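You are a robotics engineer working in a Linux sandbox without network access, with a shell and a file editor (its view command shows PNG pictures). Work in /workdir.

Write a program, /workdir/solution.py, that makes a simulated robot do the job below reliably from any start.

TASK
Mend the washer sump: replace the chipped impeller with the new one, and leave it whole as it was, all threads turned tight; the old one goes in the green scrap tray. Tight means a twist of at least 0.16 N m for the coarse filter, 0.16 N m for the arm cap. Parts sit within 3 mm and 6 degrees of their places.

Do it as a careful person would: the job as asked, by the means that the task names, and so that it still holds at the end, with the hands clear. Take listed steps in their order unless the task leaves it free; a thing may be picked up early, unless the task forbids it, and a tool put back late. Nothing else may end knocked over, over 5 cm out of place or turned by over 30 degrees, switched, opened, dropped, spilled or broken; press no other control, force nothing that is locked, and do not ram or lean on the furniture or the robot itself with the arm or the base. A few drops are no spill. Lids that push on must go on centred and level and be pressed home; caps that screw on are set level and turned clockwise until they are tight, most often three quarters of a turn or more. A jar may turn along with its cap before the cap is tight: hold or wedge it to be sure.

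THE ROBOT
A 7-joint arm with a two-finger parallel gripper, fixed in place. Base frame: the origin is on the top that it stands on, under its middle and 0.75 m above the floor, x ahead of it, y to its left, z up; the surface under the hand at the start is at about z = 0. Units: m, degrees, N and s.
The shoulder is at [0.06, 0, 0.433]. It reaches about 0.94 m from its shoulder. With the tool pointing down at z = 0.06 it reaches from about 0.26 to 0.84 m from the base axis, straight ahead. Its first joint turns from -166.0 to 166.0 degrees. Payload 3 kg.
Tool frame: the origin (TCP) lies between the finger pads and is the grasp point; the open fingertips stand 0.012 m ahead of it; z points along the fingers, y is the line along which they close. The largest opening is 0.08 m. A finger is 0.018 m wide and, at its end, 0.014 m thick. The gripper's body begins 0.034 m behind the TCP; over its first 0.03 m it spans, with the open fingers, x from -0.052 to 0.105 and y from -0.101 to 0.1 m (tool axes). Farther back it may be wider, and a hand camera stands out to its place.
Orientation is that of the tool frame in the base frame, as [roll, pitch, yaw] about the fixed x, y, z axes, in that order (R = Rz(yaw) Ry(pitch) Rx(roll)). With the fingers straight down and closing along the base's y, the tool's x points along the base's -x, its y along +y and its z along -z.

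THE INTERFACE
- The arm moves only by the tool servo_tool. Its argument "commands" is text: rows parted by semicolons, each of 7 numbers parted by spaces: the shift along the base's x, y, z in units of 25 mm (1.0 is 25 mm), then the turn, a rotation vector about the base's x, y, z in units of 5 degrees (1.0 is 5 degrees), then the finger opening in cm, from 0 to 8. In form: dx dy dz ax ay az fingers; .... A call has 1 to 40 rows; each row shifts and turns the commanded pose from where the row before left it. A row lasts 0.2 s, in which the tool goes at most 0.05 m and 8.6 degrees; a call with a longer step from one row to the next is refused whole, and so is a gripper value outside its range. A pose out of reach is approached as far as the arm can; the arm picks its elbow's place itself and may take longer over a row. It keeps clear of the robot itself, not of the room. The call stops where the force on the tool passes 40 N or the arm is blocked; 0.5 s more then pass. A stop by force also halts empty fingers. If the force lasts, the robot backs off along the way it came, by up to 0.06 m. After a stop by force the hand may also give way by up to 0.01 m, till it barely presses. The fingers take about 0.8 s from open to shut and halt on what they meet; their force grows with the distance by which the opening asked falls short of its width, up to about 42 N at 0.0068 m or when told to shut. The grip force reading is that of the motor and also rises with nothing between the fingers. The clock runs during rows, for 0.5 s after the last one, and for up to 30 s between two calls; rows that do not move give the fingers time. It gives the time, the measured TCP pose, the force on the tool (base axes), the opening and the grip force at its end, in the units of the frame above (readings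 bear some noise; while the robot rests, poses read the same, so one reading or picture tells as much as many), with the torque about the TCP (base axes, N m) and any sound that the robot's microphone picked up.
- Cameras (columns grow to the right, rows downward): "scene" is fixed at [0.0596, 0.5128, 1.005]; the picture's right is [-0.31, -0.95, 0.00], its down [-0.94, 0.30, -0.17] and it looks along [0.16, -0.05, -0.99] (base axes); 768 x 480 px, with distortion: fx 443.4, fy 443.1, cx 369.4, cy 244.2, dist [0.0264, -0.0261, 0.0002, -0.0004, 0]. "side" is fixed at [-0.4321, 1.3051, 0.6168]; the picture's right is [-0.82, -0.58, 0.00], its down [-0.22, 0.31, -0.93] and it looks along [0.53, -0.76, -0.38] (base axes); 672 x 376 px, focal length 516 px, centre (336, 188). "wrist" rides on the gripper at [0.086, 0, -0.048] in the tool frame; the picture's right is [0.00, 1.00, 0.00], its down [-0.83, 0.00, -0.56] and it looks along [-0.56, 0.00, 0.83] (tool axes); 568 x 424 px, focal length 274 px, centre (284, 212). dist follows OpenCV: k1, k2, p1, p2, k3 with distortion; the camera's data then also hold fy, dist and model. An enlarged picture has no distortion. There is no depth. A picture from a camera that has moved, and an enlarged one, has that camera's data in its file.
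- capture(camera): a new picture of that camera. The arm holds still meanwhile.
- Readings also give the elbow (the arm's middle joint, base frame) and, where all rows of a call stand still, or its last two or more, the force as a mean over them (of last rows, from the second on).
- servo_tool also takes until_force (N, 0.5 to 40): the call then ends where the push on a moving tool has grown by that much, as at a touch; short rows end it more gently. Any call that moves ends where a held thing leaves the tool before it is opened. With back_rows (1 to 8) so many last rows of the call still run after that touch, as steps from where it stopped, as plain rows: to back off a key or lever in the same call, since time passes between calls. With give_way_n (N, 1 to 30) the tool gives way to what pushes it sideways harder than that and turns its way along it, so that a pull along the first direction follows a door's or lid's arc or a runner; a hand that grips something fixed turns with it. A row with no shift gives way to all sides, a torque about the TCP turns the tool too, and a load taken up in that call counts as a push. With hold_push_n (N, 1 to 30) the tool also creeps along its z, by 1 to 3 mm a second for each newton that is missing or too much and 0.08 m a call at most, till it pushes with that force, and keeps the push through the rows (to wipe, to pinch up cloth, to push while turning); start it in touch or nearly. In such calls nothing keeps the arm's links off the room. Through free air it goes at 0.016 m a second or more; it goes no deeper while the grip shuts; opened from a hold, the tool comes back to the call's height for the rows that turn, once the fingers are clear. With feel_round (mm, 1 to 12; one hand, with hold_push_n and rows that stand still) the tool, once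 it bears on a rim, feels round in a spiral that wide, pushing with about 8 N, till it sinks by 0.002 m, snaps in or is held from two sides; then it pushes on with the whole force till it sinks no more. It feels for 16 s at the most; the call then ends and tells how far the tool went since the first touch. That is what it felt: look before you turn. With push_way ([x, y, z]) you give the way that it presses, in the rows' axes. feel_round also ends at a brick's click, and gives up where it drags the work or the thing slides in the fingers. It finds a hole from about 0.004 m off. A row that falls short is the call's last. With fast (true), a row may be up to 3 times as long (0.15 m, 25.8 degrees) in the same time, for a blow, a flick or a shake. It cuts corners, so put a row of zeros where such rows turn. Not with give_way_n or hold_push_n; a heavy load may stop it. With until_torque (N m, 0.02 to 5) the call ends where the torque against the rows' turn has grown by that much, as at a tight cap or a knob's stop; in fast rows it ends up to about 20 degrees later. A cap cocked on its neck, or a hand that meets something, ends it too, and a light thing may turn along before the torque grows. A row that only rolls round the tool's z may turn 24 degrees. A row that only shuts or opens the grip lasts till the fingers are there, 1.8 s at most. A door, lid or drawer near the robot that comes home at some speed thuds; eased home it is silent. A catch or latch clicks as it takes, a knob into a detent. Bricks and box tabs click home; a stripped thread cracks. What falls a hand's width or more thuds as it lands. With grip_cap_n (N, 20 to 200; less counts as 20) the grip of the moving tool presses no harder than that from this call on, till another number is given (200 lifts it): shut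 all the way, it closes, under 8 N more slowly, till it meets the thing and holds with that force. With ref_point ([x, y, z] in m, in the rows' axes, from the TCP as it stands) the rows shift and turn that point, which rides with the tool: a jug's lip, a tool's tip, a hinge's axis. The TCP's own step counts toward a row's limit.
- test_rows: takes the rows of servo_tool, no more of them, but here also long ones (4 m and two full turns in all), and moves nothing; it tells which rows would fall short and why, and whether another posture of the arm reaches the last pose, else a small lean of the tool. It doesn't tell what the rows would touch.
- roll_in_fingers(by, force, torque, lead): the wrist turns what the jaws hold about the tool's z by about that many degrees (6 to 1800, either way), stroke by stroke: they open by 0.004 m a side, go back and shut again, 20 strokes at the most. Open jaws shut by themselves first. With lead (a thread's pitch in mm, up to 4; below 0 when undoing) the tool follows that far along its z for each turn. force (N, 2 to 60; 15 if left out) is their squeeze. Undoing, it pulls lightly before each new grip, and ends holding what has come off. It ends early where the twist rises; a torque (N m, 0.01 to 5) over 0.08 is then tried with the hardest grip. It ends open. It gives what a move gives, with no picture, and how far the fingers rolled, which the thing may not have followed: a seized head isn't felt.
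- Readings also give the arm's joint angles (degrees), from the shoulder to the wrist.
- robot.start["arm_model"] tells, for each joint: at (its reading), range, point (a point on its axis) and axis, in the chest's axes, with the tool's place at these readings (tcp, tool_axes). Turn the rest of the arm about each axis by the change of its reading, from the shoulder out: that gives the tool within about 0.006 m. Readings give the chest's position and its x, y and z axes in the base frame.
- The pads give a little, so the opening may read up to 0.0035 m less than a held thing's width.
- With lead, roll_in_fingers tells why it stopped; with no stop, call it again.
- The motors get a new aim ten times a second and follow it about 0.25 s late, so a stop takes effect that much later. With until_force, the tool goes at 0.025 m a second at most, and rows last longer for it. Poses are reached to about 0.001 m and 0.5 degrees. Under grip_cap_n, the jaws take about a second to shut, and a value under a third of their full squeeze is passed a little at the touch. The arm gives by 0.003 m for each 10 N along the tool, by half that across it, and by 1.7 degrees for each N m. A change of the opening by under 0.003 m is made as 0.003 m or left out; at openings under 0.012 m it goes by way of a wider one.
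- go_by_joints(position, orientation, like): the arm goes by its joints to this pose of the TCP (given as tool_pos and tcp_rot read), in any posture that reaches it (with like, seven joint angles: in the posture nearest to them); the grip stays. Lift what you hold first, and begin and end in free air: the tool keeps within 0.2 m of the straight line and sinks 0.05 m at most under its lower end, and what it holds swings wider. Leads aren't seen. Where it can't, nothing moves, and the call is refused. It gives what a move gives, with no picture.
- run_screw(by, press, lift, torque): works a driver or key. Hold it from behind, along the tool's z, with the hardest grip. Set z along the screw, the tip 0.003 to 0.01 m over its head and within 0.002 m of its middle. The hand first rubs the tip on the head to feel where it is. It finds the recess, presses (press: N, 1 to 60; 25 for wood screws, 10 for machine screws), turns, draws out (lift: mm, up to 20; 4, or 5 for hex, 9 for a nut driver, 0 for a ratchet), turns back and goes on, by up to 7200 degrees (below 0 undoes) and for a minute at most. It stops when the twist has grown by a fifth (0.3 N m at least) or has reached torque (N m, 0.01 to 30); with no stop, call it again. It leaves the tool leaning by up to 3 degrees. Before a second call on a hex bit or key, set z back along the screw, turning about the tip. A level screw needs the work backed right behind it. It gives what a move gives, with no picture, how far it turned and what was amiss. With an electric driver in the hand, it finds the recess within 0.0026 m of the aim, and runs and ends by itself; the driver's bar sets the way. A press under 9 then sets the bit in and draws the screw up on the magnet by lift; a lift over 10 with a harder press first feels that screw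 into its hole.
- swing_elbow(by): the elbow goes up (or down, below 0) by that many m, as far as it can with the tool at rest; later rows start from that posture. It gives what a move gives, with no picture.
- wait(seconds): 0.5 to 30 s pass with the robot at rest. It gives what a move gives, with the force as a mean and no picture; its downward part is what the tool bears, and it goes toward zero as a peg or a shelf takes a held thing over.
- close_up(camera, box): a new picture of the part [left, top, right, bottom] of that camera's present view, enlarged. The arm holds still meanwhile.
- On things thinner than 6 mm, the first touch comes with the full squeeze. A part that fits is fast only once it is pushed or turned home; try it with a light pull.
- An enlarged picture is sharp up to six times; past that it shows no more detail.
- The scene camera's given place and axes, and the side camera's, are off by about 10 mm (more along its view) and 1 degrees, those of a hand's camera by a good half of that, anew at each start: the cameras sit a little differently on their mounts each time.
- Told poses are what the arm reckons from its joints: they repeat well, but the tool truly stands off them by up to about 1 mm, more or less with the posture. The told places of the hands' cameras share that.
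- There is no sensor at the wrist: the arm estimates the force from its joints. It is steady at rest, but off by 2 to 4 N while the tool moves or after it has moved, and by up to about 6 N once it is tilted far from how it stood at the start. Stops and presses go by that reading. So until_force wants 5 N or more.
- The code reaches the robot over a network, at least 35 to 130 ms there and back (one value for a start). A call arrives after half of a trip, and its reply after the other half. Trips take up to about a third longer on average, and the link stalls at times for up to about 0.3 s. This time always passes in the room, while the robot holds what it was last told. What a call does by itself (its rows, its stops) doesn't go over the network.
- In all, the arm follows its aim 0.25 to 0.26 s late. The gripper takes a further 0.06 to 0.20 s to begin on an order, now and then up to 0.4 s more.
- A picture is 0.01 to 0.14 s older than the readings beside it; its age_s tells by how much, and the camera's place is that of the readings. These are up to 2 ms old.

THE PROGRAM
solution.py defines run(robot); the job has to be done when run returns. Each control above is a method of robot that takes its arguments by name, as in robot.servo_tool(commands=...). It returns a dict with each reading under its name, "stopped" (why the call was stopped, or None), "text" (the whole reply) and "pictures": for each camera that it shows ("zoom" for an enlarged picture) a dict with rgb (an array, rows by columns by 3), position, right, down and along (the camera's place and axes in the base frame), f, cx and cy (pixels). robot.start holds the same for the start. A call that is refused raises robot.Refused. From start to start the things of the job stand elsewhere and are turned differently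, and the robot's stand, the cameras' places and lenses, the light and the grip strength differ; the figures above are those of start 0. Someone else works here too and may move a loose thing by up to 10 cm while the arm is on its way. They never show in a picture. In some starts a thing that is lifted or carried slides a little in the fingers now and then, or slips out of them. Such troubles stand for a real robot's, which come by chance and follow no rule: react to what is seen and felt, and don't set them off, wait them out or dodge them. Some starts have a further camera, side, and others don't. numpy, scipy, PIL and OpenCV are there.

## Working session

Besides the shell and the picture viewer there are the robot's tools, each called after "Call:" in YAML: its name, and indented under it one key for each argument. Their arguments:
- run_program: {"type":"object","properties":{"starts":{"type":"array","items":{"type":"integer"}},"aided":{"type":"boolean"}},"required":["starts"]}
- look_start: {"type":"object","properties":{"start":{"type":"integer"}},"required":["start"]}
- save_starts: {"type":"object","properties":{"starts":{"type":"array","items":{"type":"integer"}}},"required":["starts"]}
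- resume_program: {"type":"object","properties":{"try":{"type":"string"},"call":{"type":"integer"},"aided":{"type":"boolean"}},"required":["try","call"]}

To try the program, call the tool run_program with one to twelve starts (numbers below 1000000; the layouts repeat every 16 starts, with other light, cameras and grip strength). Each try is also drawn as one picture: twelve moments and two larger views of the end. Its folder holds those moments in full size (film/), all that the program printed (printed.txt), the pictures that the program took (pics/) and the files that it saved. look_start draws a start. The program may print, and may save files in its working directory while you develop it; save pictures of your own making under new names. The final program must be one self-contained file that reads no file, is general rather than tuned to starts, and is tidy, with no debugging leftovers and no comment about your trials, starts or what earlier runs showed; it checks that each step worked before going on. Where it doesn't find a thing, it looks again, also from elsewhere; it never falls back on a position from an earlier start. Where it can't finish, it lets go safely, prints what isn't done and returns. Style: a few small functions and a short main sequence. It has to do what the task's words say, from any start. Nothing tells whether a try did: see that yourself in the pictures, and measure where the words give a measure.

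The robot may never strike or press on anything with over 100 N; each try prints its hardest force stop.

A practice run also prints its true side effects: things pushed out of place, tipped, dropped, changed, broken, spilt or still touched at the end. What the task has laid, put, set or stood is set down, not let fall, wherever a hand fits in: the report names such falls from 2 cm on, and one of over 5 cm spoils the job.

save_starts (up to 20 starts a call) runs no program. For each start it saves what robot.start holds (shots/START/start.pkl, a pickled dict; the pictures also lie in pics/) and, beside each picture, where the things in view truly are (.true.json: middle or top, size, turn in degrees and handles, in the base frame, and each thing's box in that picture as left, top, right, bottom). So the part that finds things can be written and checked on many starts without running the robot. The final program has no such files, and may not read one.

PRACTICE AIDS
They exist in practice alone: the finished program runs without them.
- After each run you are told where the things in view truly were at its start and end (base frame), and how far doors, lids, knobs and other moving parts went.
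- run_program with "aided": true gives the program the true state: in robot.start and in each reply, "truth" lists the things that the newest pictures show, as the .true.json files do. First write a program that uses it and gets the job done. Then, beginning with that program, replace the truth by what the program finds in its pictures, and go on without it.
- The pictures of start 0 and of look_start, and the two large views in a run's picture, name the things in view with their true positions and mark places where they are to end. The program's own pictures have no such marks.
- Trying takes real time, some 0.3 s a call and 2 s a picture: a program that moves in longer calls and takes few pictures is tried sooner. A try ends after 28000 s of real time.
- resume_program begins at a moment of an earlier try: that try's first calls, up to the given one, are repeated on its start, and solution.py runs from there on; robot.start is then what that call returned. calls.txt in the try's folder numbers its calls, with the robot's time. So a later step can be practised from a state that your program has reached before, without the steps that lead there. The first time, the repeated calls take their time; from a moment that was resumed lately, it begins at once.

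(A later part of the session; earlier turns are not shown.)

Call:
run_program:
  starts: [225,241,257,217,218,219,222,223]
  aided: true

```text
start 225: the program ran to its end; ended at 1315 s after 614 calls; force stops 0; side effects: none; picture: runs/041_start225/film.png
truly, at the start (base frame, m): new impeller middle [0.226, 0.419, 0.025], turned 60.0 degrees; flat sieve middle [0.32, 0.247, 0.08], turned -90.0 degrees; fine filter middle [0.284, 0.243, 0.053], turned -90.0 degrees; bearing ring middle [0.32, 0.171, 0.085], turned -90.0 degrees; spray arm middle [0.32, 0.171, 0.107], turned -90.0 degrees; coarse filter middle [0.284, 0.243, 0.06], turned -90.0 degrees; arm cap middle [0.32, 0.171, 0.125], turned -90.0 degrees; scrap tray top [0.345, 0.497, 0.016], turned -90.0 degrees; green scrap tray middle [0.345, 0.497, 0.023], turned -90.0 degrees; washer sump middle [0.32, 0.247, 0.07], turned -90.0 degrees; dishwasher sump board middle [0.39, 0.247, 0.006], turned -90.0 degrees; red tea towel middle [0.221, 0.774, 0.032], its own corners [[0.174, 0.904, 0.001], [0.204, 0.745, 0.001], [0.269, 0.721, 0.007], [0.238, 0.84, 0.065]], 14% lying open
truly, at the end (base frame, m): new impeller middle [0.318, 0.316, 0.033], turned -29.0 degrees; flat sieve middle [0.319, 0.245, 0.08], turned -89.0 degrees; fine filter middle [0.283, 0.24, 0.053], turned -91.0 degrees; bearing ring middle [0.32, 0.168, 0.085], turned -120.0 degrees; spray arm middle [0.32, 0.168, 0.107], turned -90.0 degrees; coarse filter middle [0.283, 0.24, 0.06], turned -172.0 degrees; arm cap middle [0.32, 0.169, 0.125], turned 9.0 degrees; chipped impeller middle [0.345, 0.498, 0.029], turned -91.0 degrees; scrap tray top [0.345, 0.497, 0.016], turned -90.0 degrees; green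 scrap tray middle [0.345, 0.497, 0.023], turned -90.0 degrees; washer sump middle [0.319, 0.245, 0.07], turned -89.0 degrees; dishwasher sump board middle [0.39, 0.247, 0.006], turned -90.0 degrees; leaflet middle [0.547, 0.247, 0.145], turned -90.0 degrees; red tea towel middle [0.221, 0.774, 0.032], its own corners [[0.174, 0.904, 0.001], [0.204, 0.745, 0.001], [0.269, 0.721, 0.007], [0.238, 0.84, 0.065]], 14% lying open
188 Trying again: the arm cap slipped out of the fingers
296 Trying again: the spray arm slipped out of the fingers
486 Trying again: the flat sieve slipped out of the fingers
554 Trying again: the pump cover slipped out of the fingers
607 Trying again: the chipped impeller slipped out of the fingers
738 Trying again: the pump cover slipped out of the fingers
806 Trying again: the flat sieve slipped out of the fingers
886 Trying again: the fine filter slipped out of the fingers
1040 Trying again: the bearing ring slipped out of the fingers
1107 Trying again: the spray arm slipped out of the fingers
1315 The sump is mended.

start 241: the program ran to its end; ended at 1154 s after 517 calls; force stops 1, the hardest at 40 N; side effects: none; picture: runs/041_start241/film.png
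truly, at the start (base frame, m): new impeller middle [0.226, 0.419, 0.025], turned 60.0 degrees; flat sieve middle [0.32, 0.247, 0.08], turned -90.0 degrees; fine filter middle [0.284, 0.243, 0.053], turned -90.0 degrees; bearing ring middle [0.32, 0.171, 0.085], turned -90.0 degrees; spray arm middle [0.32, 0.171, 0.107], turned -90.0 degrees; coarse filter middle [0.284, 0.243, 0.06], turned -90.0 degrees; arm cap middle [0.32, 0.171, 0.125], turned -90.0 degrees; scrap tray top [0.345, 0.497, 0.016], turned -90.0 degrees; leaflet middle [0.547, 0.247, 0.145], turned -90.0 degrees; washer sump middle [0.32, 0.247, 0.07], turned -90.0 degrees; dishwasher sump board middle [0.39, 0.247, 0.006], turned -90.0 degrees
truly, at the end (base frame, m): new impeller middle [0.317, 0.316, 0.033], turned -29.0 degrees; flat sieve middle [0.317, 0.244, 0.08], turned -89.0 degrees; fine filter middle [0.281, 0.24, 0.053], turned -100.0 degrees; bearing ring middle [0.318, 0.168, 0.085], turned -84.0 degrees; spray arm middle [0.319, 0.168, 0.107], turned -90.0 degrees; coarse filter middle [0.282, 0.24, 0.06], turned -153.0 degrees; arm cap middle [0.318, 0.168, 0.125], turned -103.0 degrees; chipped impeller middle [0.346, 0.498, 0.029], turned -89.0 degrees; scrap tray top [0.345, 0.497, 0.016], turned -90.0 degrees; green scrap tray middle [0.345, 0.497, 0.023], turned -90.0 degrees; washer sump middle [0.318, 0.244, 0.07], turned -89.0 degrees; dishwasher sump board middle [0.39, 0.247, 0.006], turned -90.0 degrees; leaflet middle [0.547, 0.247, 0.145], turned -90.0 degrees; red tea towel middle [0.221, 0.774, 0.032], its own corners [[0.174, 0.904, 0.001], [0.203, 0.745, 0.001], [0.269, 0.721, 0.007], [0.238, 0.84, 0.065]], 14% lying open
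349 Trying again: the fine filter slipped out of the fingers
413 Trying again: the flat sieve slipped out of the fingers
493 Trying again: the flat sieve slipped out of the fingers
754 Trying again: the coarse filter slipped out of the fingers
869 Trying again: the fingers did not close on the bearing ring
938 Trying again: the spray arm slipped out of the fingers
1154 The sump is mended.

start 257: the program ran to its end; ended at 1269 s after 617 calls; force stops 0; side effects: none; picture: runs/041_start257/film.png
truly, at the start (base frame, m): new impeller middle [0.226, 0.419, 0.025], turned 60.0 degrees; flat sieve middle [0.32, 0.247, 0.08], turned -90.0 degrees; fine filter middle [0.284, 0.243, 0.053], turned -90.0 degrees; bearing ring middle [0.32, 0.171, 0.085], turned -90.0 degrees; spray arm middle [0.32, 0.171, 0.107], turned -90.0 degrees; coarse filter middle [0.284, 0.243, 0.06], turned -90.0 degrees; arm cap middle [0.32, 0.171, 0.125], turned -90.0 degrees; scrap tray top [0.345, 0.497, 0.016], turned -90.0 degrees; leaflet middle [0.547, 0.247, 0.145], turned -90.0 degrees; washer sump middle [0.32, 0.247, 0.07], turned -90.0 degrees; dishwasher sump board middle [0.39, 0.247, 0.006], turned -90.0 degrees
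truly, at the end (base frame, m): new impeller middle [0.319, 0.316, 0.033], turned -30.0 degrees; flat sieve middle [0.32, 0.245, 0.08], turned -90.0 degrees; fine filter middle [0.284, 0.24, 0.053], turned -90.0 degrees; bearing ring middle [0.32, 0.168, 0.085], turned -91.0 degrees; spray arm middle [0.32, 0.168, 0.107], turned -89.0 degrees; coarse filter middle [0.284, 0.24, 0.06], turned -151.0 degrees; arm cap middle [0.32, 0.168, 0.125], turned -161.0 degrees; chipped impeller middle [0.345, 0.498, 0.029], turned -90.0 degrees; scrap tray top [0.345, 0.497, 0.016], turned -90.0 degrees; green scrap tray middle [0.345, 0.497, 0.023], turned -90.0 degrees; washer sump middle [0.319, 0.244, 0.07], turned -90.0 degrees; dishwasher sump board middle [0.39, 0.247, 0.006], turned -90.0 degrees; leaflet middle [0.547, 0.247, 0.145], turned -90.0 degrees; red tea towel middle [0.221, 0.774, 0.032], its own corners [[0.174, 0.904, 0.001], [0.203, 0.745, 0.001], [0.269, 0.721, 0.007], [0.238, 0.84, 0.065]], 14% lying open
206 Trying again: the spray arm slipped out of the fingers
382 Trying again: the flat sieve slipped out of the fingers
478 Trying again: the pump cover slipped out of the fingers
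587 Trying again: the pump cover slipped out of the fingers
844 Trying again: the flat sieve slipped out of the fingers
1097 Trying again: the arm cap slipped out of the fingers
1269 The sump is mended.

start 217: the program ran to its end; ended at 734 s after 387 calls; force stops 0; side effects: none; picture: runs/041_start217/film.png
truly, at the start (base frame, m): new impeller middle [0.373, 0.102, 0.025], turned 14.0 degrees; flat sieve middle [0.472, 0.019, 0.08], turned -135.0 degrees; fine filter middle [0.443, 0.042, 0.053], turned -135.0 degrees; bearing ring middle [0.418, -0.035, 0.085], turned -135.0 degrees; spray arm middle [0.418, -0.035, 0.107], turned -135.0 degrees; coarse filter middle [0.443, 0.042, 0.06], turned -135.0 degrees; arm cap middle [0.418, -0.035, 0.125], turned -135.0 degrees; scrap tray top [0.666, 0.178, 0.016], turned -135.0 degrees; leaflet middle [0.632, -0.141, 0.145], turned -135.0 degrees; washer sump middle [0.472, 0.019, 0.07], turned -135.0 degrees; dishwasher sump board middle [0.521, -0.031, 0.006], turned -135.0 degrees
truly, at the end (base frame, m): new impeller middle [0.373, 0.102, 0.025], turned 14.0 degrees; flat sieve middle [0.316, -0.264, 0.024], turned -45.0 degrees; fine filter middle [0.344, 0.275, 0.029], turned -135.0 degrees; bearing ring middle [0.473, 0.401, 0.013], turned -135.0 degrees; spray arm middle [0.353, 0.424, 0.009], turned -135.0 degrees; pump cover middle [0.415, 0.176, 0.032], turned -135.0 degrees; coarse filter middle [0.415, 0.345, 0.036], turned -51.0 degrees; arm cap middle [0.522, 0.452, 0.009], turned -150.0 degrees; chipped impeller middle [0.573, 0.049, 0.033], turned 116.0 degrees; scrap tray top [0.666, 0.178, 0.016], turned -135.0 degrees; washer sump middle [0.472,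 0.019, 0.07], turned -135.0 degrees; leaflet middle [0.632, -0.141, 0.145], turned -135.0 degrees; dishwasher sump board middle [0.521, -0.03, 0.006], turned -135.0 degrees; green scrap tray middle [0.666, 0.178, 0.023], turned -135.0 degrees
327 Trying again: the coarse filter slipped out of the fingers
461 Trying again: the pump cover slipped out of the fingers
517 Trying again: the chipped impeller slipped out of the fingers
556 Trying again: the chipped impeller slipped out of the fingers
583 Trying again: there is no room to take the chipped impeller
630 Trying again: there is no room to take the chipped impeller
640 Trying again: there is no room to take the chipped impeller
651 Trying again: there is no room to take the chipped impeller
698 Trying again: there is no room to take the chipped impeller
709 Trying again: there is no room to take the chipped impeller
720 Trying again: there is no room to take the chipped impeller
731 Trying again: there is no room to take the chipped impeller
734 Not done: put the chipped impeller in the tray; fit the new impeller; fit the pump cover; fit the flat sieve; fit the fine filter; fit the coarse filter; fit the bearing ring; fit the spray arm; fit the arm cap; see that the chipped impeller is still in the tray

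start 218: the program ran to its end; ended at 1216 s after 576 calls; force stops 0; side effects: none; picture: runs/041_start218/film.png
truly, at the start (base frame, m): new impeller middle [0.514, 0.309, 0.025], turned 18.0 degrees; flat sieve middle [0.472, 0.019, 0.08], turned -135.0 degrees; fine filter middle [0.443, 0.042, 0.053], turned -135.0 degrees; bearing ring middle [0.418, -0.035, 0.085], turned -135.0 degrees; spray arm middle [0.418, -0.035, 0.107], turned -135.0 degrees; coarse filter middle [0.443, 0.042, 0.06], turned -135.0 degrees; arm cap middle [0.418, -0.035, 0.125], turned -135.0 degrees; scrap tray top [0.666, 0.178, 0.016], turned -135.0 degrees; washer sump middle [0.472, 0.019, 0.07], turned -135.0 degrees; leaflet middle [0.632, -0.141, 0.145], turned -135.0 degrees; dishwasher sump board middle [0.521, -0.031, 0.006], turned -135.0 degrees
truly, at the end (base frame, m): new impeller middle [0.522, 0.069, 0.033], turned 45.0 degrees; flat sieve middle [0.472, 0.018, 0.08], turned -135.0 degrees; fine filter middle [0.443, 0.041, 0.053], turned -135.0 degrees; bearing ring middle [0.418, -0.036, 0.085], turned -128.0 degrees; spray arm middle [0.418, -0.036, 0.107], turned -135.0 degrees; coarse filter middle [0.443, 0.041, 0.06], turned 159.0 degrees; arm cap middle [0.418, -0.036, 0.125], turned 175.0 degrees; chipped impeller middle [0.666, 0.179, 0.029], turned -135.0 degrees; scrap tray top [0.666, 0.178, 0.016], turned -135.0 degrees; green scrap tray middle [0.666, 0.178, 0.023], turned -135.0 degrees; washer sump middle [0.471, 0.018, 0.07], turned -135.0 degrees; dishwasher sump board middle [0.521, -0.031, 0.006], turned -135.0 degrees; leaflet middle [0.632, -0.141, 0.145], turned -135.0 degrees; red tea towel middle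 [0.774, 0.461, 0.032], its own corners [[0.833, 0.586, 0.001], [0.742, 0.453, 0.001], [0.771, 0.39, 0.007], [0.833, 0.496, 0.065]], 14% lying open
345 Trying again: the fine filter slipped out of the fingers
398 Trying again: the flat sieve slipped out of the fingers
466 Trying again: the pump cover slipped out of the fingers
580 Trying again: the pump cover slipped out of the fingers
649 Trying again: the flat sieve slipped out of the fingers
727 Trying again: the fine filter slipped out of the fingers
878 Trying again: the bearing ring slipped out of the fingers
946 Trying again: the spray arm slipped out of the fingers
1040 Trying again: the arm cap slipped out of the fingers
1216 The sump is mended.

start 219: the program ran to its end; ended at 1250 s after 594 calls; force stops 0; side effects: none; picture: runs/041_start219/film.png
truly, at the start (base frame, m): new impeller middle [0.535, 0.306, 0.025], turned 67.0 degrees; flat sieve middle [0.472, 0.019, 0.08], turned -135.0 degrees; fine filter middle [0.443, 0.042, 0.053], turned -135.0 degrees; bearing ring middle [0.418, -0.035, 0.085], turned -135.0 degrees; spray arm middle [0.418, -0.035, 0.107], turned -135.0 degrees; coarse filter middle [0.443, 0.042, 0.06], turned -135.0 degrees; arm cap middle [0.418, -0.035, 0.125], turned -135.0 degrees; scrap tray top [0.666, 0.178, 0.016], turned -135.0 degrees; leaflet middle [0.632, -0.141, 0.145], turned -135.0 degrees; washer sump middle [0.472, 0.019, 0.07], turned -135.0 degrees; dishwasher sump board middle [0.521, -0.03, 0.006], turned -135.0 degrees
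truly, at the end (base frame, m): new impeller middle [0.522, 0.069, 0.033], turned 46.0 degrees; flat sieve middle [0.472, 0.018, 0.08], turned -134.0 degrees; fine filter middle [0.443, 0.04, 0.053], turned -135.0 degrees; bearing ring middle [0.418, -0.036, 0.085], turned -137.0 degrees; spray arm middle [0.418, -0.037, 0.107], turned -134.0 degrees; coarse filter middle [0.443, 0.04, 0.06], turned 150.0 degrees; arm cap middle [0.418, -0.036, 0.125], turned -153.0 degrees; chipped impeller middle [0.67, 0.176, 0.029], turned -177.0 degrees; scrap tray top [0.666, 0.178, 0.016], turned -135.0 degrees; green scrap tray middle [0.666, 0.178, 0.023], turned -135.0 degrees; washer sump middle [0.471, 0.018, 0.07], turned -134.0 degrees; dishwasher sump board middle [0.521, -0.03, 0.006], turned -135.0 degrees; leaflet middle [0.632, -0.141, 0.145], turned -135.0 degrees; red tea towel middle [0.774, 0.461, 0.032], its own corners [[0.833, 0.586, 0.001], [0.741, 0.454, 0.001], [0.771, 0.391, 0.007], [0.833, 0.496, 0.065]], 14% lying open
191 Trying again: the arm cap slipped out of the fingers
421 Trying again: the fine filter slipped out of the fingers
511 Trying again: the pump cover slipped out of the fingers
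565 Trying again: the chipped impeller slipped out of the fingers
632 Trying again: the new impeller slipped out of the fingers
696 Trying again: the pump cover slipped out of the fingers
825 Trying again: the coarse filter slipped out of the fingers
943 Trying again: the bearing ring slipped out of the fingers
1009 Trying again: the spray arm slipped out of the fingers
1080 Trying again: the arm cap slipped out of the fingers
1250 The sump is mended.

start 222: the program ran to its end; ended at 1095 s after 544 calls; force stops 0; side effects: none; picture: runs/041_start222/film.png
truly, at the start (base frame, m): new impeller middle [0.167, 0.566, 0.025], turned -18.0 degrees; flat sieve middle [0.32, 0.347, 0.08], turned -90.0 degrees; fine filter middle [0.284, 0.343, 0.053], turned -90.0 degrees; bearing ring middle [0.32, 0.271, 0.085], turned -90.0 degrees; spray arm middle [0.32, 0.271, 0.107], turned -90.0 degrees; coarse filter middle [0.284, 0.343, 0.06], turned -90.0 degrees; arm cap middle [0.32, 0.271, 0.125], turned -90.0 degrees; scrap tray top [0.345, 0.597, 0.016], turned -90.0 degrees
truly, at the end (base frame, m): new impeller middle [0.32, 0.418, 0.033], turned -30.0 degrees; flat sieve middle [0.32, 0.346, 0.08], turned -90.0 degrees; fine filter middle [0.284, 0.342, 0.053], turned -90.0 degrees; bearing ring middle [0.32, 0.27, 0.085], turned -90.0 degrees; spray arm middle [0.32, 0.27, 0.107], turned -90.0 degrees; coarse filter middle [0.283, 0.342, 0.06], turned -164.0 degrees; arm cap middle [0.32, 0.27, 0.125], turned -130.0 degrees; chipped impeller middle [0.345, 0.598, 0.029], turned -91.0 degrees; scrap tray top [0.345, 0.597, 0.016], turned -90.0 degrees; green scrap tray middle [0.345, 0.597, 0.023], turned -90.0 degrees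; washer sump middle [0.319, 0.346, 0.07], turned -90.0 degrees; dishwasher sump board middle [0.39, 0.347, 0.006], turned -90.0 degrees; leaflet middle [0.547, 0.347, 0.145], turned -90.0 degrees; red tea towel middle [0.221, 0.874, 0.032], its own corners [[0.174, 1.004, 0.001], [0.203, 0.845, 0.001], [0.269, 0.821, 0.007], [0.238, 0.94, 0.065]], 14% lying open
363 Trying again: the flat sieve slipped out of the fingers
429 Trying again: the pump cover slipped out of the fingers
482 Trying again: the chipped impeller slipped out of the fingers
516 Trying again: the fingers did not close on the chipped impeller
642 Trying again: the pump cover slipped out of the fingers
923 Trying again: the arm cap slipped out of the fingers
1095 The sump is mended.

start 223: the program ran to its end; ended at 1143 s after 555 calls; force stops 0; side effects: none; picture: runs/041_start223/film.png
truly, at the start (base frame, m): new impeller middle [0.12, 0.591, 0.021], turned -65.0 degrees; flat sieve middle [0.32, 0.347, 0.08], turned -90.0 degrees; fine filter middle [0.284, 0.343, 0.053], turned -90.0 degrees; bearing ring middle [0.32, 0.271, 0.085], turned -90.0 degrees; spray arm middle [0.32, 0.271, 0.107], turned -90.0 degrees; coarse filter middle [0.284, 0.343, 0.06], turned -90.0 degrees; arm cap middle [0.32, 0.271, 0.125], turned -90.0 degrees; scrap tray top [0.31, 0.602, 0.016], turned -83.0 degrees
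truly, at the end (base frame, m): new impeller middle [0.321, 0.419, 0.033], turned -150.0 degrees; flat sieve middle [0.321, 0.347, 0.08], turned -90.0 degrees; fine filter middle [0.285, 0.344, 0.053], turned -90.0 degrees; bearing ring middle [0.321, 0.271, 0.085], turned -91.0 degrees; spray arm middle [0.321, 0.271, 0.107], turned -90.0 degrees; coarse filter middle [0.285, 0.343, 0.06], turned -165.0 degrees; arm cap middle [0.32, 0.271, 0.125], turned -91.0 degrees; chipped impeller middle [0.309, 0.602, 0.029], turned -90.0 degrees; scrap tray top [0.31, 0.602, 0.016], turned -83.0 degrees; green scrap tray middle [0.31, 0.602, 0.023], turned -83.0 degrees; washer sump middle [0.321, 0.347, 0.07], turned -90.0 degrees; dishwasher sump board middle [0.39, 0.347, 0.006], turned -90.0 degrees; red tea towel middle [0.221, 0.874, 0.032], its own corners [[0.174, 1.004, 0.001], [0.203, 0.845, 0.001], [0.269, 0.821, 0.007], [0.238, 0.94, 0.065]], 14% lying open; leaflet middle [0.547, 0.347, 0.145], turned -90.0 degrees
192 Trying again: the arm cap slipped out of the fingers
467 Trying again: the chipped impeller slipped out of the fingers
532 Trying again: the new impeller slipped out of the fingers
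620 Trying again: the pump cover slipped out of the fingers
831 Trying again: the bearing ring slipped out of the fingers
896 Trying again: the spray arm slipped out of the fingers
970 Trying again: the arm cap slipped out of the fingers
1143 The sump is mended.
```

```bash
cd /workdir; grep "ROLL\|truth coarse\|= screw\|tighten\|STOP servo" runs/041_start218/log.txt | cut -c1-170 | sed 's/   */ /g' | awk '$1>250'; echo; grep "truth coarse\|= screw\|tighten\|STOP servo" runs/036_start202/log.txt | cut -c1-170 | sed 's/   */ /g' | awk '$1>200'
```

```text
 283.7 c103 ROLL -150.0 [-2.9, 24.5, 3.1, 153.1, -27.1, 2.8, -83.4] [0.4431, 0.0417, 0.099] [179.9, 0.0, -69.7] 0.0
 299.1 c105 ROLL -150.0 [-4.6, 24.4, 3.7, 152.8, -31.6, 3.3, -81.3] [0.4432, 0.041, 0.1006] [180.0, -0.2, -68.3] -0.13
 312.7 c107 ROLL -150.0 [-7.2, 23.3, 6.0, 153.0, -33.8, 4.6, -79.2] [0.4428, 0.0412, 0.1063] [179.9, -0.2, -68.8] -0.22
 312.7 c107 = screw coarse filter(4.2 -36.0 24.0 y-0.0 t0.0) -1080.00 -> -450.00 it has come off its thread and is still held 
 322.2 c113 truth coarse filter [-190.3 -271.2 47.1] yaw -66 tilt 0
 330.3 c119 truth coarse filter [-189.6 -269. 35.1] yaw -66 tilt 0
 789.4 c405 truth coarse filter [ 4.7 -36.3 128.1] yaw -66 tilt 0
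 797.7 c409 > tighten coarse filter(4.3 -36.4 28.3 y-0.3 t0.2)
 812.9 c413 ROLL 150.0 [5.9, 23.9, 0.3, 154.5, 0.1, 1.7, 45.4] [0.4421, 0.0421, 0.0998] [180.0, -0.1, 140.6] -0.07
 826.1 c415 ROLL 150.0 [8.1, 24.2, -0.3, 154.1, 7.7, 1.7, 38.8] [0.444, 0.0405, 0.0991] [179.9, 0.0, 141.2] 0.1
 846.5 c417 ROLL 42.0 [-14.8, 26.0, 10.7, 150.4, -48.1, 6.5, -55.9] [0.4431, 0.0413, 0.0978] [179.6, 0.0, -81.3] -0.08
 846.5 c417 = screw coarse filter(4.3 -36.4 28.3 y-0.3 t0.2) 690.00 -> 342.00 the twist at the wrist rose to the torque asked fo 
 850.7 c420 STOP servo_tool stopped in row 3: the torque grew by the amount asked; the commanded pose is now the measured one [-13.6, 25.9, 9.9, 150.7, -46.2, 6.0, -
 852.3 c421 < tighten -> None 
 858.4 c425 truth coarse filter [ 4.7 -36.3 59.1] yaw -66 tilt 0
1082.6 c543 > tighten arm cap(76.4 0.3 123.3 y-45.1 t0.3)
1097.5 c547 ROLL 150.0 [-0.5, 13.7, -3.4, 161.0, 6.8, 5.8, 39.9] [0.4175, -0.0356, 0.1386] [-179.7, -0.2, 129.6] -0.16
1110.8 c549 ROLL 150.0 [0.3, 14.1, -3.8, 160.8, 9.0, 5.2, 38.4] [0.4184, -0.0367, 0.1373] [-179.9, 0.1, 129.3] 0.09
1124.2 c551 ROLL 150.0 [1.6, 14.3, -4.6, 160.7, 10.1, 5.5, 38.0] [0.4171, -0.0351, 0.1361] [-179.6, -0.2, 129.2] -0.05
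1137.8 c553 ROLL 150.0 [0.2, 14.7, -3.1, 160.7, 11.9, 4.7, 35.7] [0.4177, -0.036, 0.1345] [179.9, -0.1, 129.8] 0.04
1151.1 c555 ROLL 150.0 [2.4, 15.1, -4.8, 160.6, 13.1, 4.3, 35.7] [0.4182, -0.0365, 0.1333] [-179.9, 0.3, 129.1] -0.08
1164.4 c557 ROLL 150.0 [2.7, 15.3, -4.8, 160.4, 13.5, 4.8, 35.5] [0.4174, -0.0355, 0.1323] [-179.7, -0.1, 129.1] -0.03
1177.6 c559 ROLL 150.0 [1.9, 15.4, -4.1, 160.4, 13.9, 4.5, 34.4] [0.4178, -0.0361, 0.1318] [-179.9, -0.1, 129.6] -0.05
1197.4 c561 ROLL 42.0 [-25.4, 16.5, 11.2, 158.9, -35.0, 5.7, -61.1] [0.4172, -0.036, 0.1311] [-179.8, -0.1, -98.7] -0.01
1197.4 c561 = screw arm cap(76.4 0.3 123.3 y-45.1 t0.3) 1203.85 -> 1092.00 the twist at the wrist rose to the torque asked fo 
1202.0 c564 STOP servo_tool stopped in row 5: the torque grew by the amount asked; the commanded pose is now the measured one [-22.6, 16.3, 9.3, 159.3, -31.3, 5.3, -
1203.2 c565 < tighten -> None 

 268.2 c86 = screw -1080.00 4 -> -471.00 it has come off its thread and is still held 
 280.5 c92 truth coarse filter [-189.8 -269.7 48.5] yaw -179 tilt 0
 288.9 c98 truth coarse filter [-190.5 -270.4 34.5] yaw -179 tilt 0
 551.7 c265 truth coarse filter [ 4.8 -37. 127.5] yaw -179 tilt 1
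 559.7 c269 > tighten coarse filter(4.8 -35.8 28.3 y0.6 t0.1)
 598.9 c271 = screw 690.00 4 -> 418.00 the twist at the wrist rose to the torque asked fo 
 603.1 c274 STOP servo_tool stopped in row 3: the torque grew by the amount asked; the commanded pose is now the measured one [12.0, 24.6, -1.9, 153.8, 16.8, 1.8, 52
 604.5 c275 < tighten -> None 
 607.5 c279 truth coarse filter [ 4.8 -35.6 58.5] yaw 122 tilt 0
 656.8 c310 STOP servo_tool stopped in row 5: the held thing left the tool; the commanded pose is now the measured one [30.0, 38.4, 6.3, 134.3, -25.8, 8.2, 15.3]
 734.2 c353 > tighten arm cap(76.6 -0.2 123.4 y0.7 t0.1)
 825.7 c356 = screw 1222.62 3 -> 1097.00 the twist at the wrist rose to the torque asked fo 
 831.1 c360 < tighten -> None 
```

```bash
cd /workdir; grep -B14 -A10 "passed its limit" runs/041_start241/log.txt | cut -c1-190 | sed 's/   */ /g'; grep -H "truth washer" runs/041_start2{25,41,57}/log.txt | cut -c1-150
```

```text
1000.1 c471 PIC 72 wrist (-340.0 -270.3 99.2 y89.9 t179.6) [79.7, 40.4, 10.4, 115.8, -16.7, 24.9, 102.6]
1000.1 c471 = fit arm cap(-339.9 -270.0 0.3 y0.1 t0.0) -> q0.40 n81 (-340.3 -269.3 -0.6 y0.1 t0.0) 
1000.1 c471 < locate -> True 
1000.1 c471 > take arm cap(-340.3 -269.3 -0.6 y0.1 t0.0)
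1000.1 c471 = choose_hold arm cap(-340.3 -269.3 -0.6 y0.1 t0.0) -> [(246.1 -320.0 12.4 y-180.3 t180.0) 32] 
1008.1 c474 = lower (-340.3 -269.3 13.4 y-269.9 t180.0) 12 -> -0.23 
1011.0 c476 = pull 10 -> [10.00 2.90] z 24.7
1011.0 c476 < take -> None 
1011.0 c476 > insert arm cap(-340.1 -268.9 9.1 y-0.1 t0.1)
1017.1 c480 PIC 73 wrist (77.3 -1.3 155.9 y-269.2 t179.8) [20.2, 5.1, 9.6, 170.6, -12.6, 4.4, 41.2]
1017.1 c480 truth arm cap [ 77.5 -0.2 148.4] yaw -13 tilt 1
1017.1 c480 = fit arm cap(77.3 -1.3 141.9 y0.8 t0.2) -> q0.26 n77 (77.6 -1.8 141.1 y0.8 t0.2) 
1017.1 c480 in hand True [ 0.5 -0.3 0.8] [-0. -0. -0.]
1019.7 c482 = lower (77.9 -0.5 140.8 y-269.1 t180.0) 12 -> 0.30 
1021.0 c483 STOP servo_tool stopped in row 4: the force on the tool passed its limit at 40 N (the readings are from after the stop); the commanded pose is now the measured one [27.0, 9.
1021.0 c483 = lower (77.9 -0.5 138.8 y-269.1 t180.0) 12 -> -0.10 stopped in row 4: the force on the tool passed its 
1022.3 c484 < insert -> None 
1022.3 c484 > tighten arm cap(78.7 -2.0 123.9 y1.3 t0.2)
1037.2 c488 ROLL 150.0 [28.8, 10.0, 1.3, 169.5, -10.6, 0.6, 52.4] [0.3183, 0.1691, 0.1397] [180.0, -0.1, 168.3] 0.01
1050.0 c490 ROLL 150.0 [30.2, 10.5, 0.7, 169.5, -7.7, 0.0, 50.3] [0.3183, 0.169, 0.1379] [179.9, -0.1, 168.3] 0.05
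1063.1 c492 ROLL 150.0 [30.9, 10.7, 0.6, 169.5, -5.6, -0.2, 49.0] [0.3183, 0.169, 0.1369] [179.9, -0.1, 168.0] 0.02
1076.5 c494 ROLL 150.0 [33.2, 10.9, -0.9, 169.9, -3.9, -1.1, 47.9] [0.3171, 0.1689, 0.1365] [179.8, 0.4, 168.3] -0.07
1089.8 c496 ROLL 150.0 [35.0, 11.3, -2.0, 169.6, -2.2, -1.0, 46.8] [0.3175, 0.1691, 0.1347] [-179.9, 0.4, 168.4] 0.04
1103.2 c498 ROLL 150.0 [33.0, 11.4, -0.1, 169.5, -1.5, -0.8, 45.9] [0.3173, 0.1688, 0.1342] [-180.0, 0.0, 168.5] 0.02
1116.4 c500 ROLL 150.0 [33.9, 11.3, -0.8, 169.4, -0.6, -0.7, 45.4] [0.3186, 0.1686, 0.1345] [-179.9, 0.1, 168.3] 0.13
runs/041_start225/log.txt:1022.1 c486         truth washer sump [ 2.4 -1.3 68.7] yaw 1 tilt 0
runs/041_start241/log.txt: 853.3 c393         truth washer sump [ 2.5 -0.9 68.4] yaw 1 tilt 0
runs/041_start257/log.txt:1261.6 c610         truth washer sump [ 3.  -0.7 69.1] yaw 0 tilt 0
```

```bash
cd /workdir; for f in runs/0{2[1-4],3[5-9],4[0-9]}_*/log.txt; do awk -v f=$(basename $(dirname $f)) '/DROPPED/{d=$1} /> (park|insert|take) /{last=$0} /left the tool/{st=$0} /PRINT.*slipped/{ if ($1-d>25) {l=last; gsub(/ +/," ",l); s=st; sub(/.*stopped in/,"",s); sub(/: the held.*/,"",s); print f, $1, substr(l,1,75), "|", s}; st="" }' $f; done; echo; cut -c1-170 runs/041_start217/log.txt | awk '$1>505 && $1<585' | grep -v "sieve_view\|fit sump\|let_go" | sed 's/   */ /g'
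```

```text
022_start2 574.3  571.6 c221 > insert bearing ring(-270.4 -271.2 9.8 y-0.2 t0.2) |  row 7
036_start109 512.6  504.1 c237 > take fine filter(-90.2 -270.4 0.9 y0.1 t0.0) |  row 4
036_start109 542.5  540.2 c257 > insert fine filter(-83.9 -270.6 10.0 y-105.4 t0.2) |  row 5
036_start112 305.5  303.8 c103 > park fine filter(3.8 -36.4 34.5 y-0.2 t0.0) |  row 3
036_start202 656.8  654.4 c307 > insert spray arm(-198.9 -370.2 9.1 y-0.3 t0.2) |  row 5
038_start214 318.8  311.4 c108 > park coarse filter(4.4 -36.3 43.5 y-59.6 t0.4) |  row 28
038_start216 413.9  404.1 c149 > park coarse filter(4.7 -36.5 45.0 y-69.4 t0.1) |  row 39
038_start216 781.1  779.6 c357 > insert flat sieve(310.5 90.9 21.8 y-269.3 t0.4) |  row 4
041_start217 555.5  543.6 c233 > take chipped impeller(-69.4 1.0 28.4 y-1.0 t19.6) |  row 4
041_start241 349.4  347.2 c125 > park fine filter(5.0 -36.9 33.4 y0.5 t0.4) |  row 1
041_start241 493.1  481.5 c187 > park flat sieve(1.1 1.5 77.6 y0.2 t0.0) |  row 21
041_start241 753.6  750.7 c350 > insert coarse filter(-189.9 -269.6 9.8 y0.2 t0.2) |  row 7

 510.4 c214 = lower (-71.8 -0.5 46.5 y89.9 t180.0) 12 -> 0.20 
 513.2 c216 = pull 10 -> [9.40 2.00] z 56.3
 513.2 c216 < take -> None 
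 513.2 c218 DROPPED chipped impeller tool [-72. -1. 81.]
 517.2 c219 PRINT Trying again: the chipped impeller slipped out of the fingers
 521.9 c224 PIC 31 wrist (-0.4 -20.1 200.2 y-269.9 t179.9) [17.7, 4.2, -12.3, 156.5, 2.9, 19.3, 47.7]
 521.9 c224 truth chipped impeller [-71.9 0.4 32.8] yaw 2 tilt 0
 521.9 c224 > scrap chipped impeller(-71.4 -0.9 95.1 y0.1 t0.0)
 521.9 c224 > locate scrap tray(-249.7 25.1 10.4 y-180.1 t0.0)
 525.6 c227 PIC 32 wrist (-249.5 -6.2 161.4 y-269.9 t180.0) [25.2, 35.2, -6.2, 111.7, 6.6, 33.4, 59.6]
 525.6 c227 = fit scrap tray(-249.7 25.1 10.4 y-180.1 t0.0) -> q0.40 n307 (-249.5 24.8 10.3 y-180.0 t0.0) 
 525.6 c227 < locate -> True 
 525.6 c227 > locate chipped impeller(-71.4 -0.9 95.1 y0.1 t0.0)
 528.6 c230 PIC 33 wrist (-70.8 -93.1 239.5 y-269.9 t179.9) [28.0, -0.5, -9.2, 153.1, -0.1, 27.3, 63.9]
 528.6 c230 = search chipped impeller(-71.4 -0.9 95.1 y0.1 t0.0) -> (-69.8 0.9 29.0 y-2.5 t16.3) [12.4s] 
 543.6 c233 PIC 34 wrist (-70.6 -2.5 130.7 y-269.9 t179.9) [17.3, 23.8, -6.5, 142.0, 10.7, 14.5, 45.9]
 543.6 c233 = fit chipped impeller(-69.8 0.9 29.0 y-2.5 t16.3) -> q0.20 n167 (-69.4 1.0 28.4 y-1.0 t19.6) 
 543.6 c233 < locate -> True [12.7s] 
 543.6 c233 > take chipped impeller(-69.4 1.0 28.4 y-1.0 t19.6)
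 543.6 c233 = choose_hold chipped impeller(-69.4 1.0 28.4 y-1.0 t19.6) -> [(347.0 -318.8 25.3 y-149.9 t180.0) 15] 
 550.1 c236 = lower (-71.8 -7.2 52.4 y73.2 t160.4) 12 -> 0.36 
 553.0 c238 = pull 10 -> [9.00 1.00] z 62.6
 553.0 c238 < take -> None 
 555.5 c241 STOP servo_tool stopped in row 4: the held thing left the tool; the commanded pose is now the measured one [40.0, 35.8, -22.8, 128.3, 11.9, 15.4, 63.9]
 555.5 c241 PRINT Trying again: the chipped impeller slipped out of the fingers
 561.1 c246 PIC 35 wrist (0.1 -20.9 199.6 y-269.9 t179.9) [37.6, 4.9, -31.0, 156.5, 7.4, 19.4, 44.6]
 561.1 c246 truth chipped impeller [-93.2 51.3 32.8] yaw -109 tilt 0
 561.1 c246 > scrap chipped impeller(-155.4 17.8 92.8 y6.5 t10.4)
 561.1 c246 > locate scrap tray(-249.5 24.8 10.3 y-180.0 t0.0)
 564.8 c249 PIC 36 wrist (-249.7 -5.7 161.6 y-269.9 t179.9) [38.5, 37.2, -19.7, 110.9, 20.6, 35.3, 50.5]
 564.8 c249 = fit scrap tray(-249.5 24.8 10.3 y-180.0 t0.0) -> q0.39 n305 (-249.5 25.2 10.5 y-180.1 t0.0) 
 564.8 c249 < locate -> True 
 564.8 c249 > locate chipped impeller(-155.4 17.8 92.8 y6.5 t10.4)
 567.5 c252 PIC 37 wrist (-154.8 -74.8 239.2 y-269.9 t179.9) [48.4, 12.0, -26.4, 137.0, 9.8, 32.6, 59.3]
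 567.5 c252 = search chipped impeller(-155.4 17.8 92.8 y6.5 t10.4) -> (-94.3 45.1 27.9 y-106.9 t3.2) [12.6s] 
 582.9 c255 PIC 38 wrist (-94.1 44.5 130.1 y89.8 t179.7) [27.4, 29.8, -17.9, 132.1, 25.7, 21.0, 32.9]
 582.9 c255 = fit chipped impeller(-94.3 45.1 27.9 y-106.9 t0.0) -> q0.26 n176 (-93.0 50.2 21.1 y-108.5 t0.0) 
 582.9 c255 < locate -> True [12.9s] 
 582.9 c255 > take chipped impeller(-93.0 50.2 21.1 y-108.5 t0.0)
 582.9 c255 PRINT Trying again: there is no room to take the chipped impeller
```

```bash
cd /workdir; ls; ls dev; cat dev/build.py; wc -l dev/p*.py
```

```text
dev
pics
runs
shots
solution.py
start0
aided.py
arm.py
base.py
build.py
cal.py
cal2.py
cal3.npy
cal3.py
collect.py
corr3.npy
data.py
dims.py
dims1.py
dims2.py
dots.py
drop.py
drop2.py
ed.py
latch.py
lg.sh
lib.py
m16.py
mont.py
p1_geom.py
p2_things.py
p3_sight.py
p3a.py
p3b_find.py
p3c_search.py
p4_room.py
p5_arm.py
p6_job.py
probe.py
rect.py
sol_023.py
sol_025.py
sol_036.py
t1.py
t10.py
t11.py
t12.py
t13.py
t14.py
t15.py
t16.py
t17.py
t18.py
t19.py
t2.py
t20.py
t21.py
t22.py
t3.py
t4.py
t5.py
t6.py
t7.py
t8.py
t9.py
v1.py
v2.py
x_head.py
import sys
parts=['p1_geom','p2_things','p3_sight','p3b_find','p4_room','p3c_search','p5_arm','p6_job']
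if 'final' not in sys.argv: parts+=['probe']+[a for a in sys.argv[1:]]
open('/workdir/solution.py','w').write(''.join(open(f'/workdir/dev/{p}.py').read() for p in parts))
  166 dev/p1_geom.py
   95 dev/p2_things.py
  172 dev/p3_sight.py
   68 dev/p3a.py
  103 dev/p3b_find.py
   72 dev/p3c_search.py
   53 dev/p4_room.py
  220 dev/p5_arm.py
  475 dev/p6_job.py
   84 dev/probe.py
 1508 total
```

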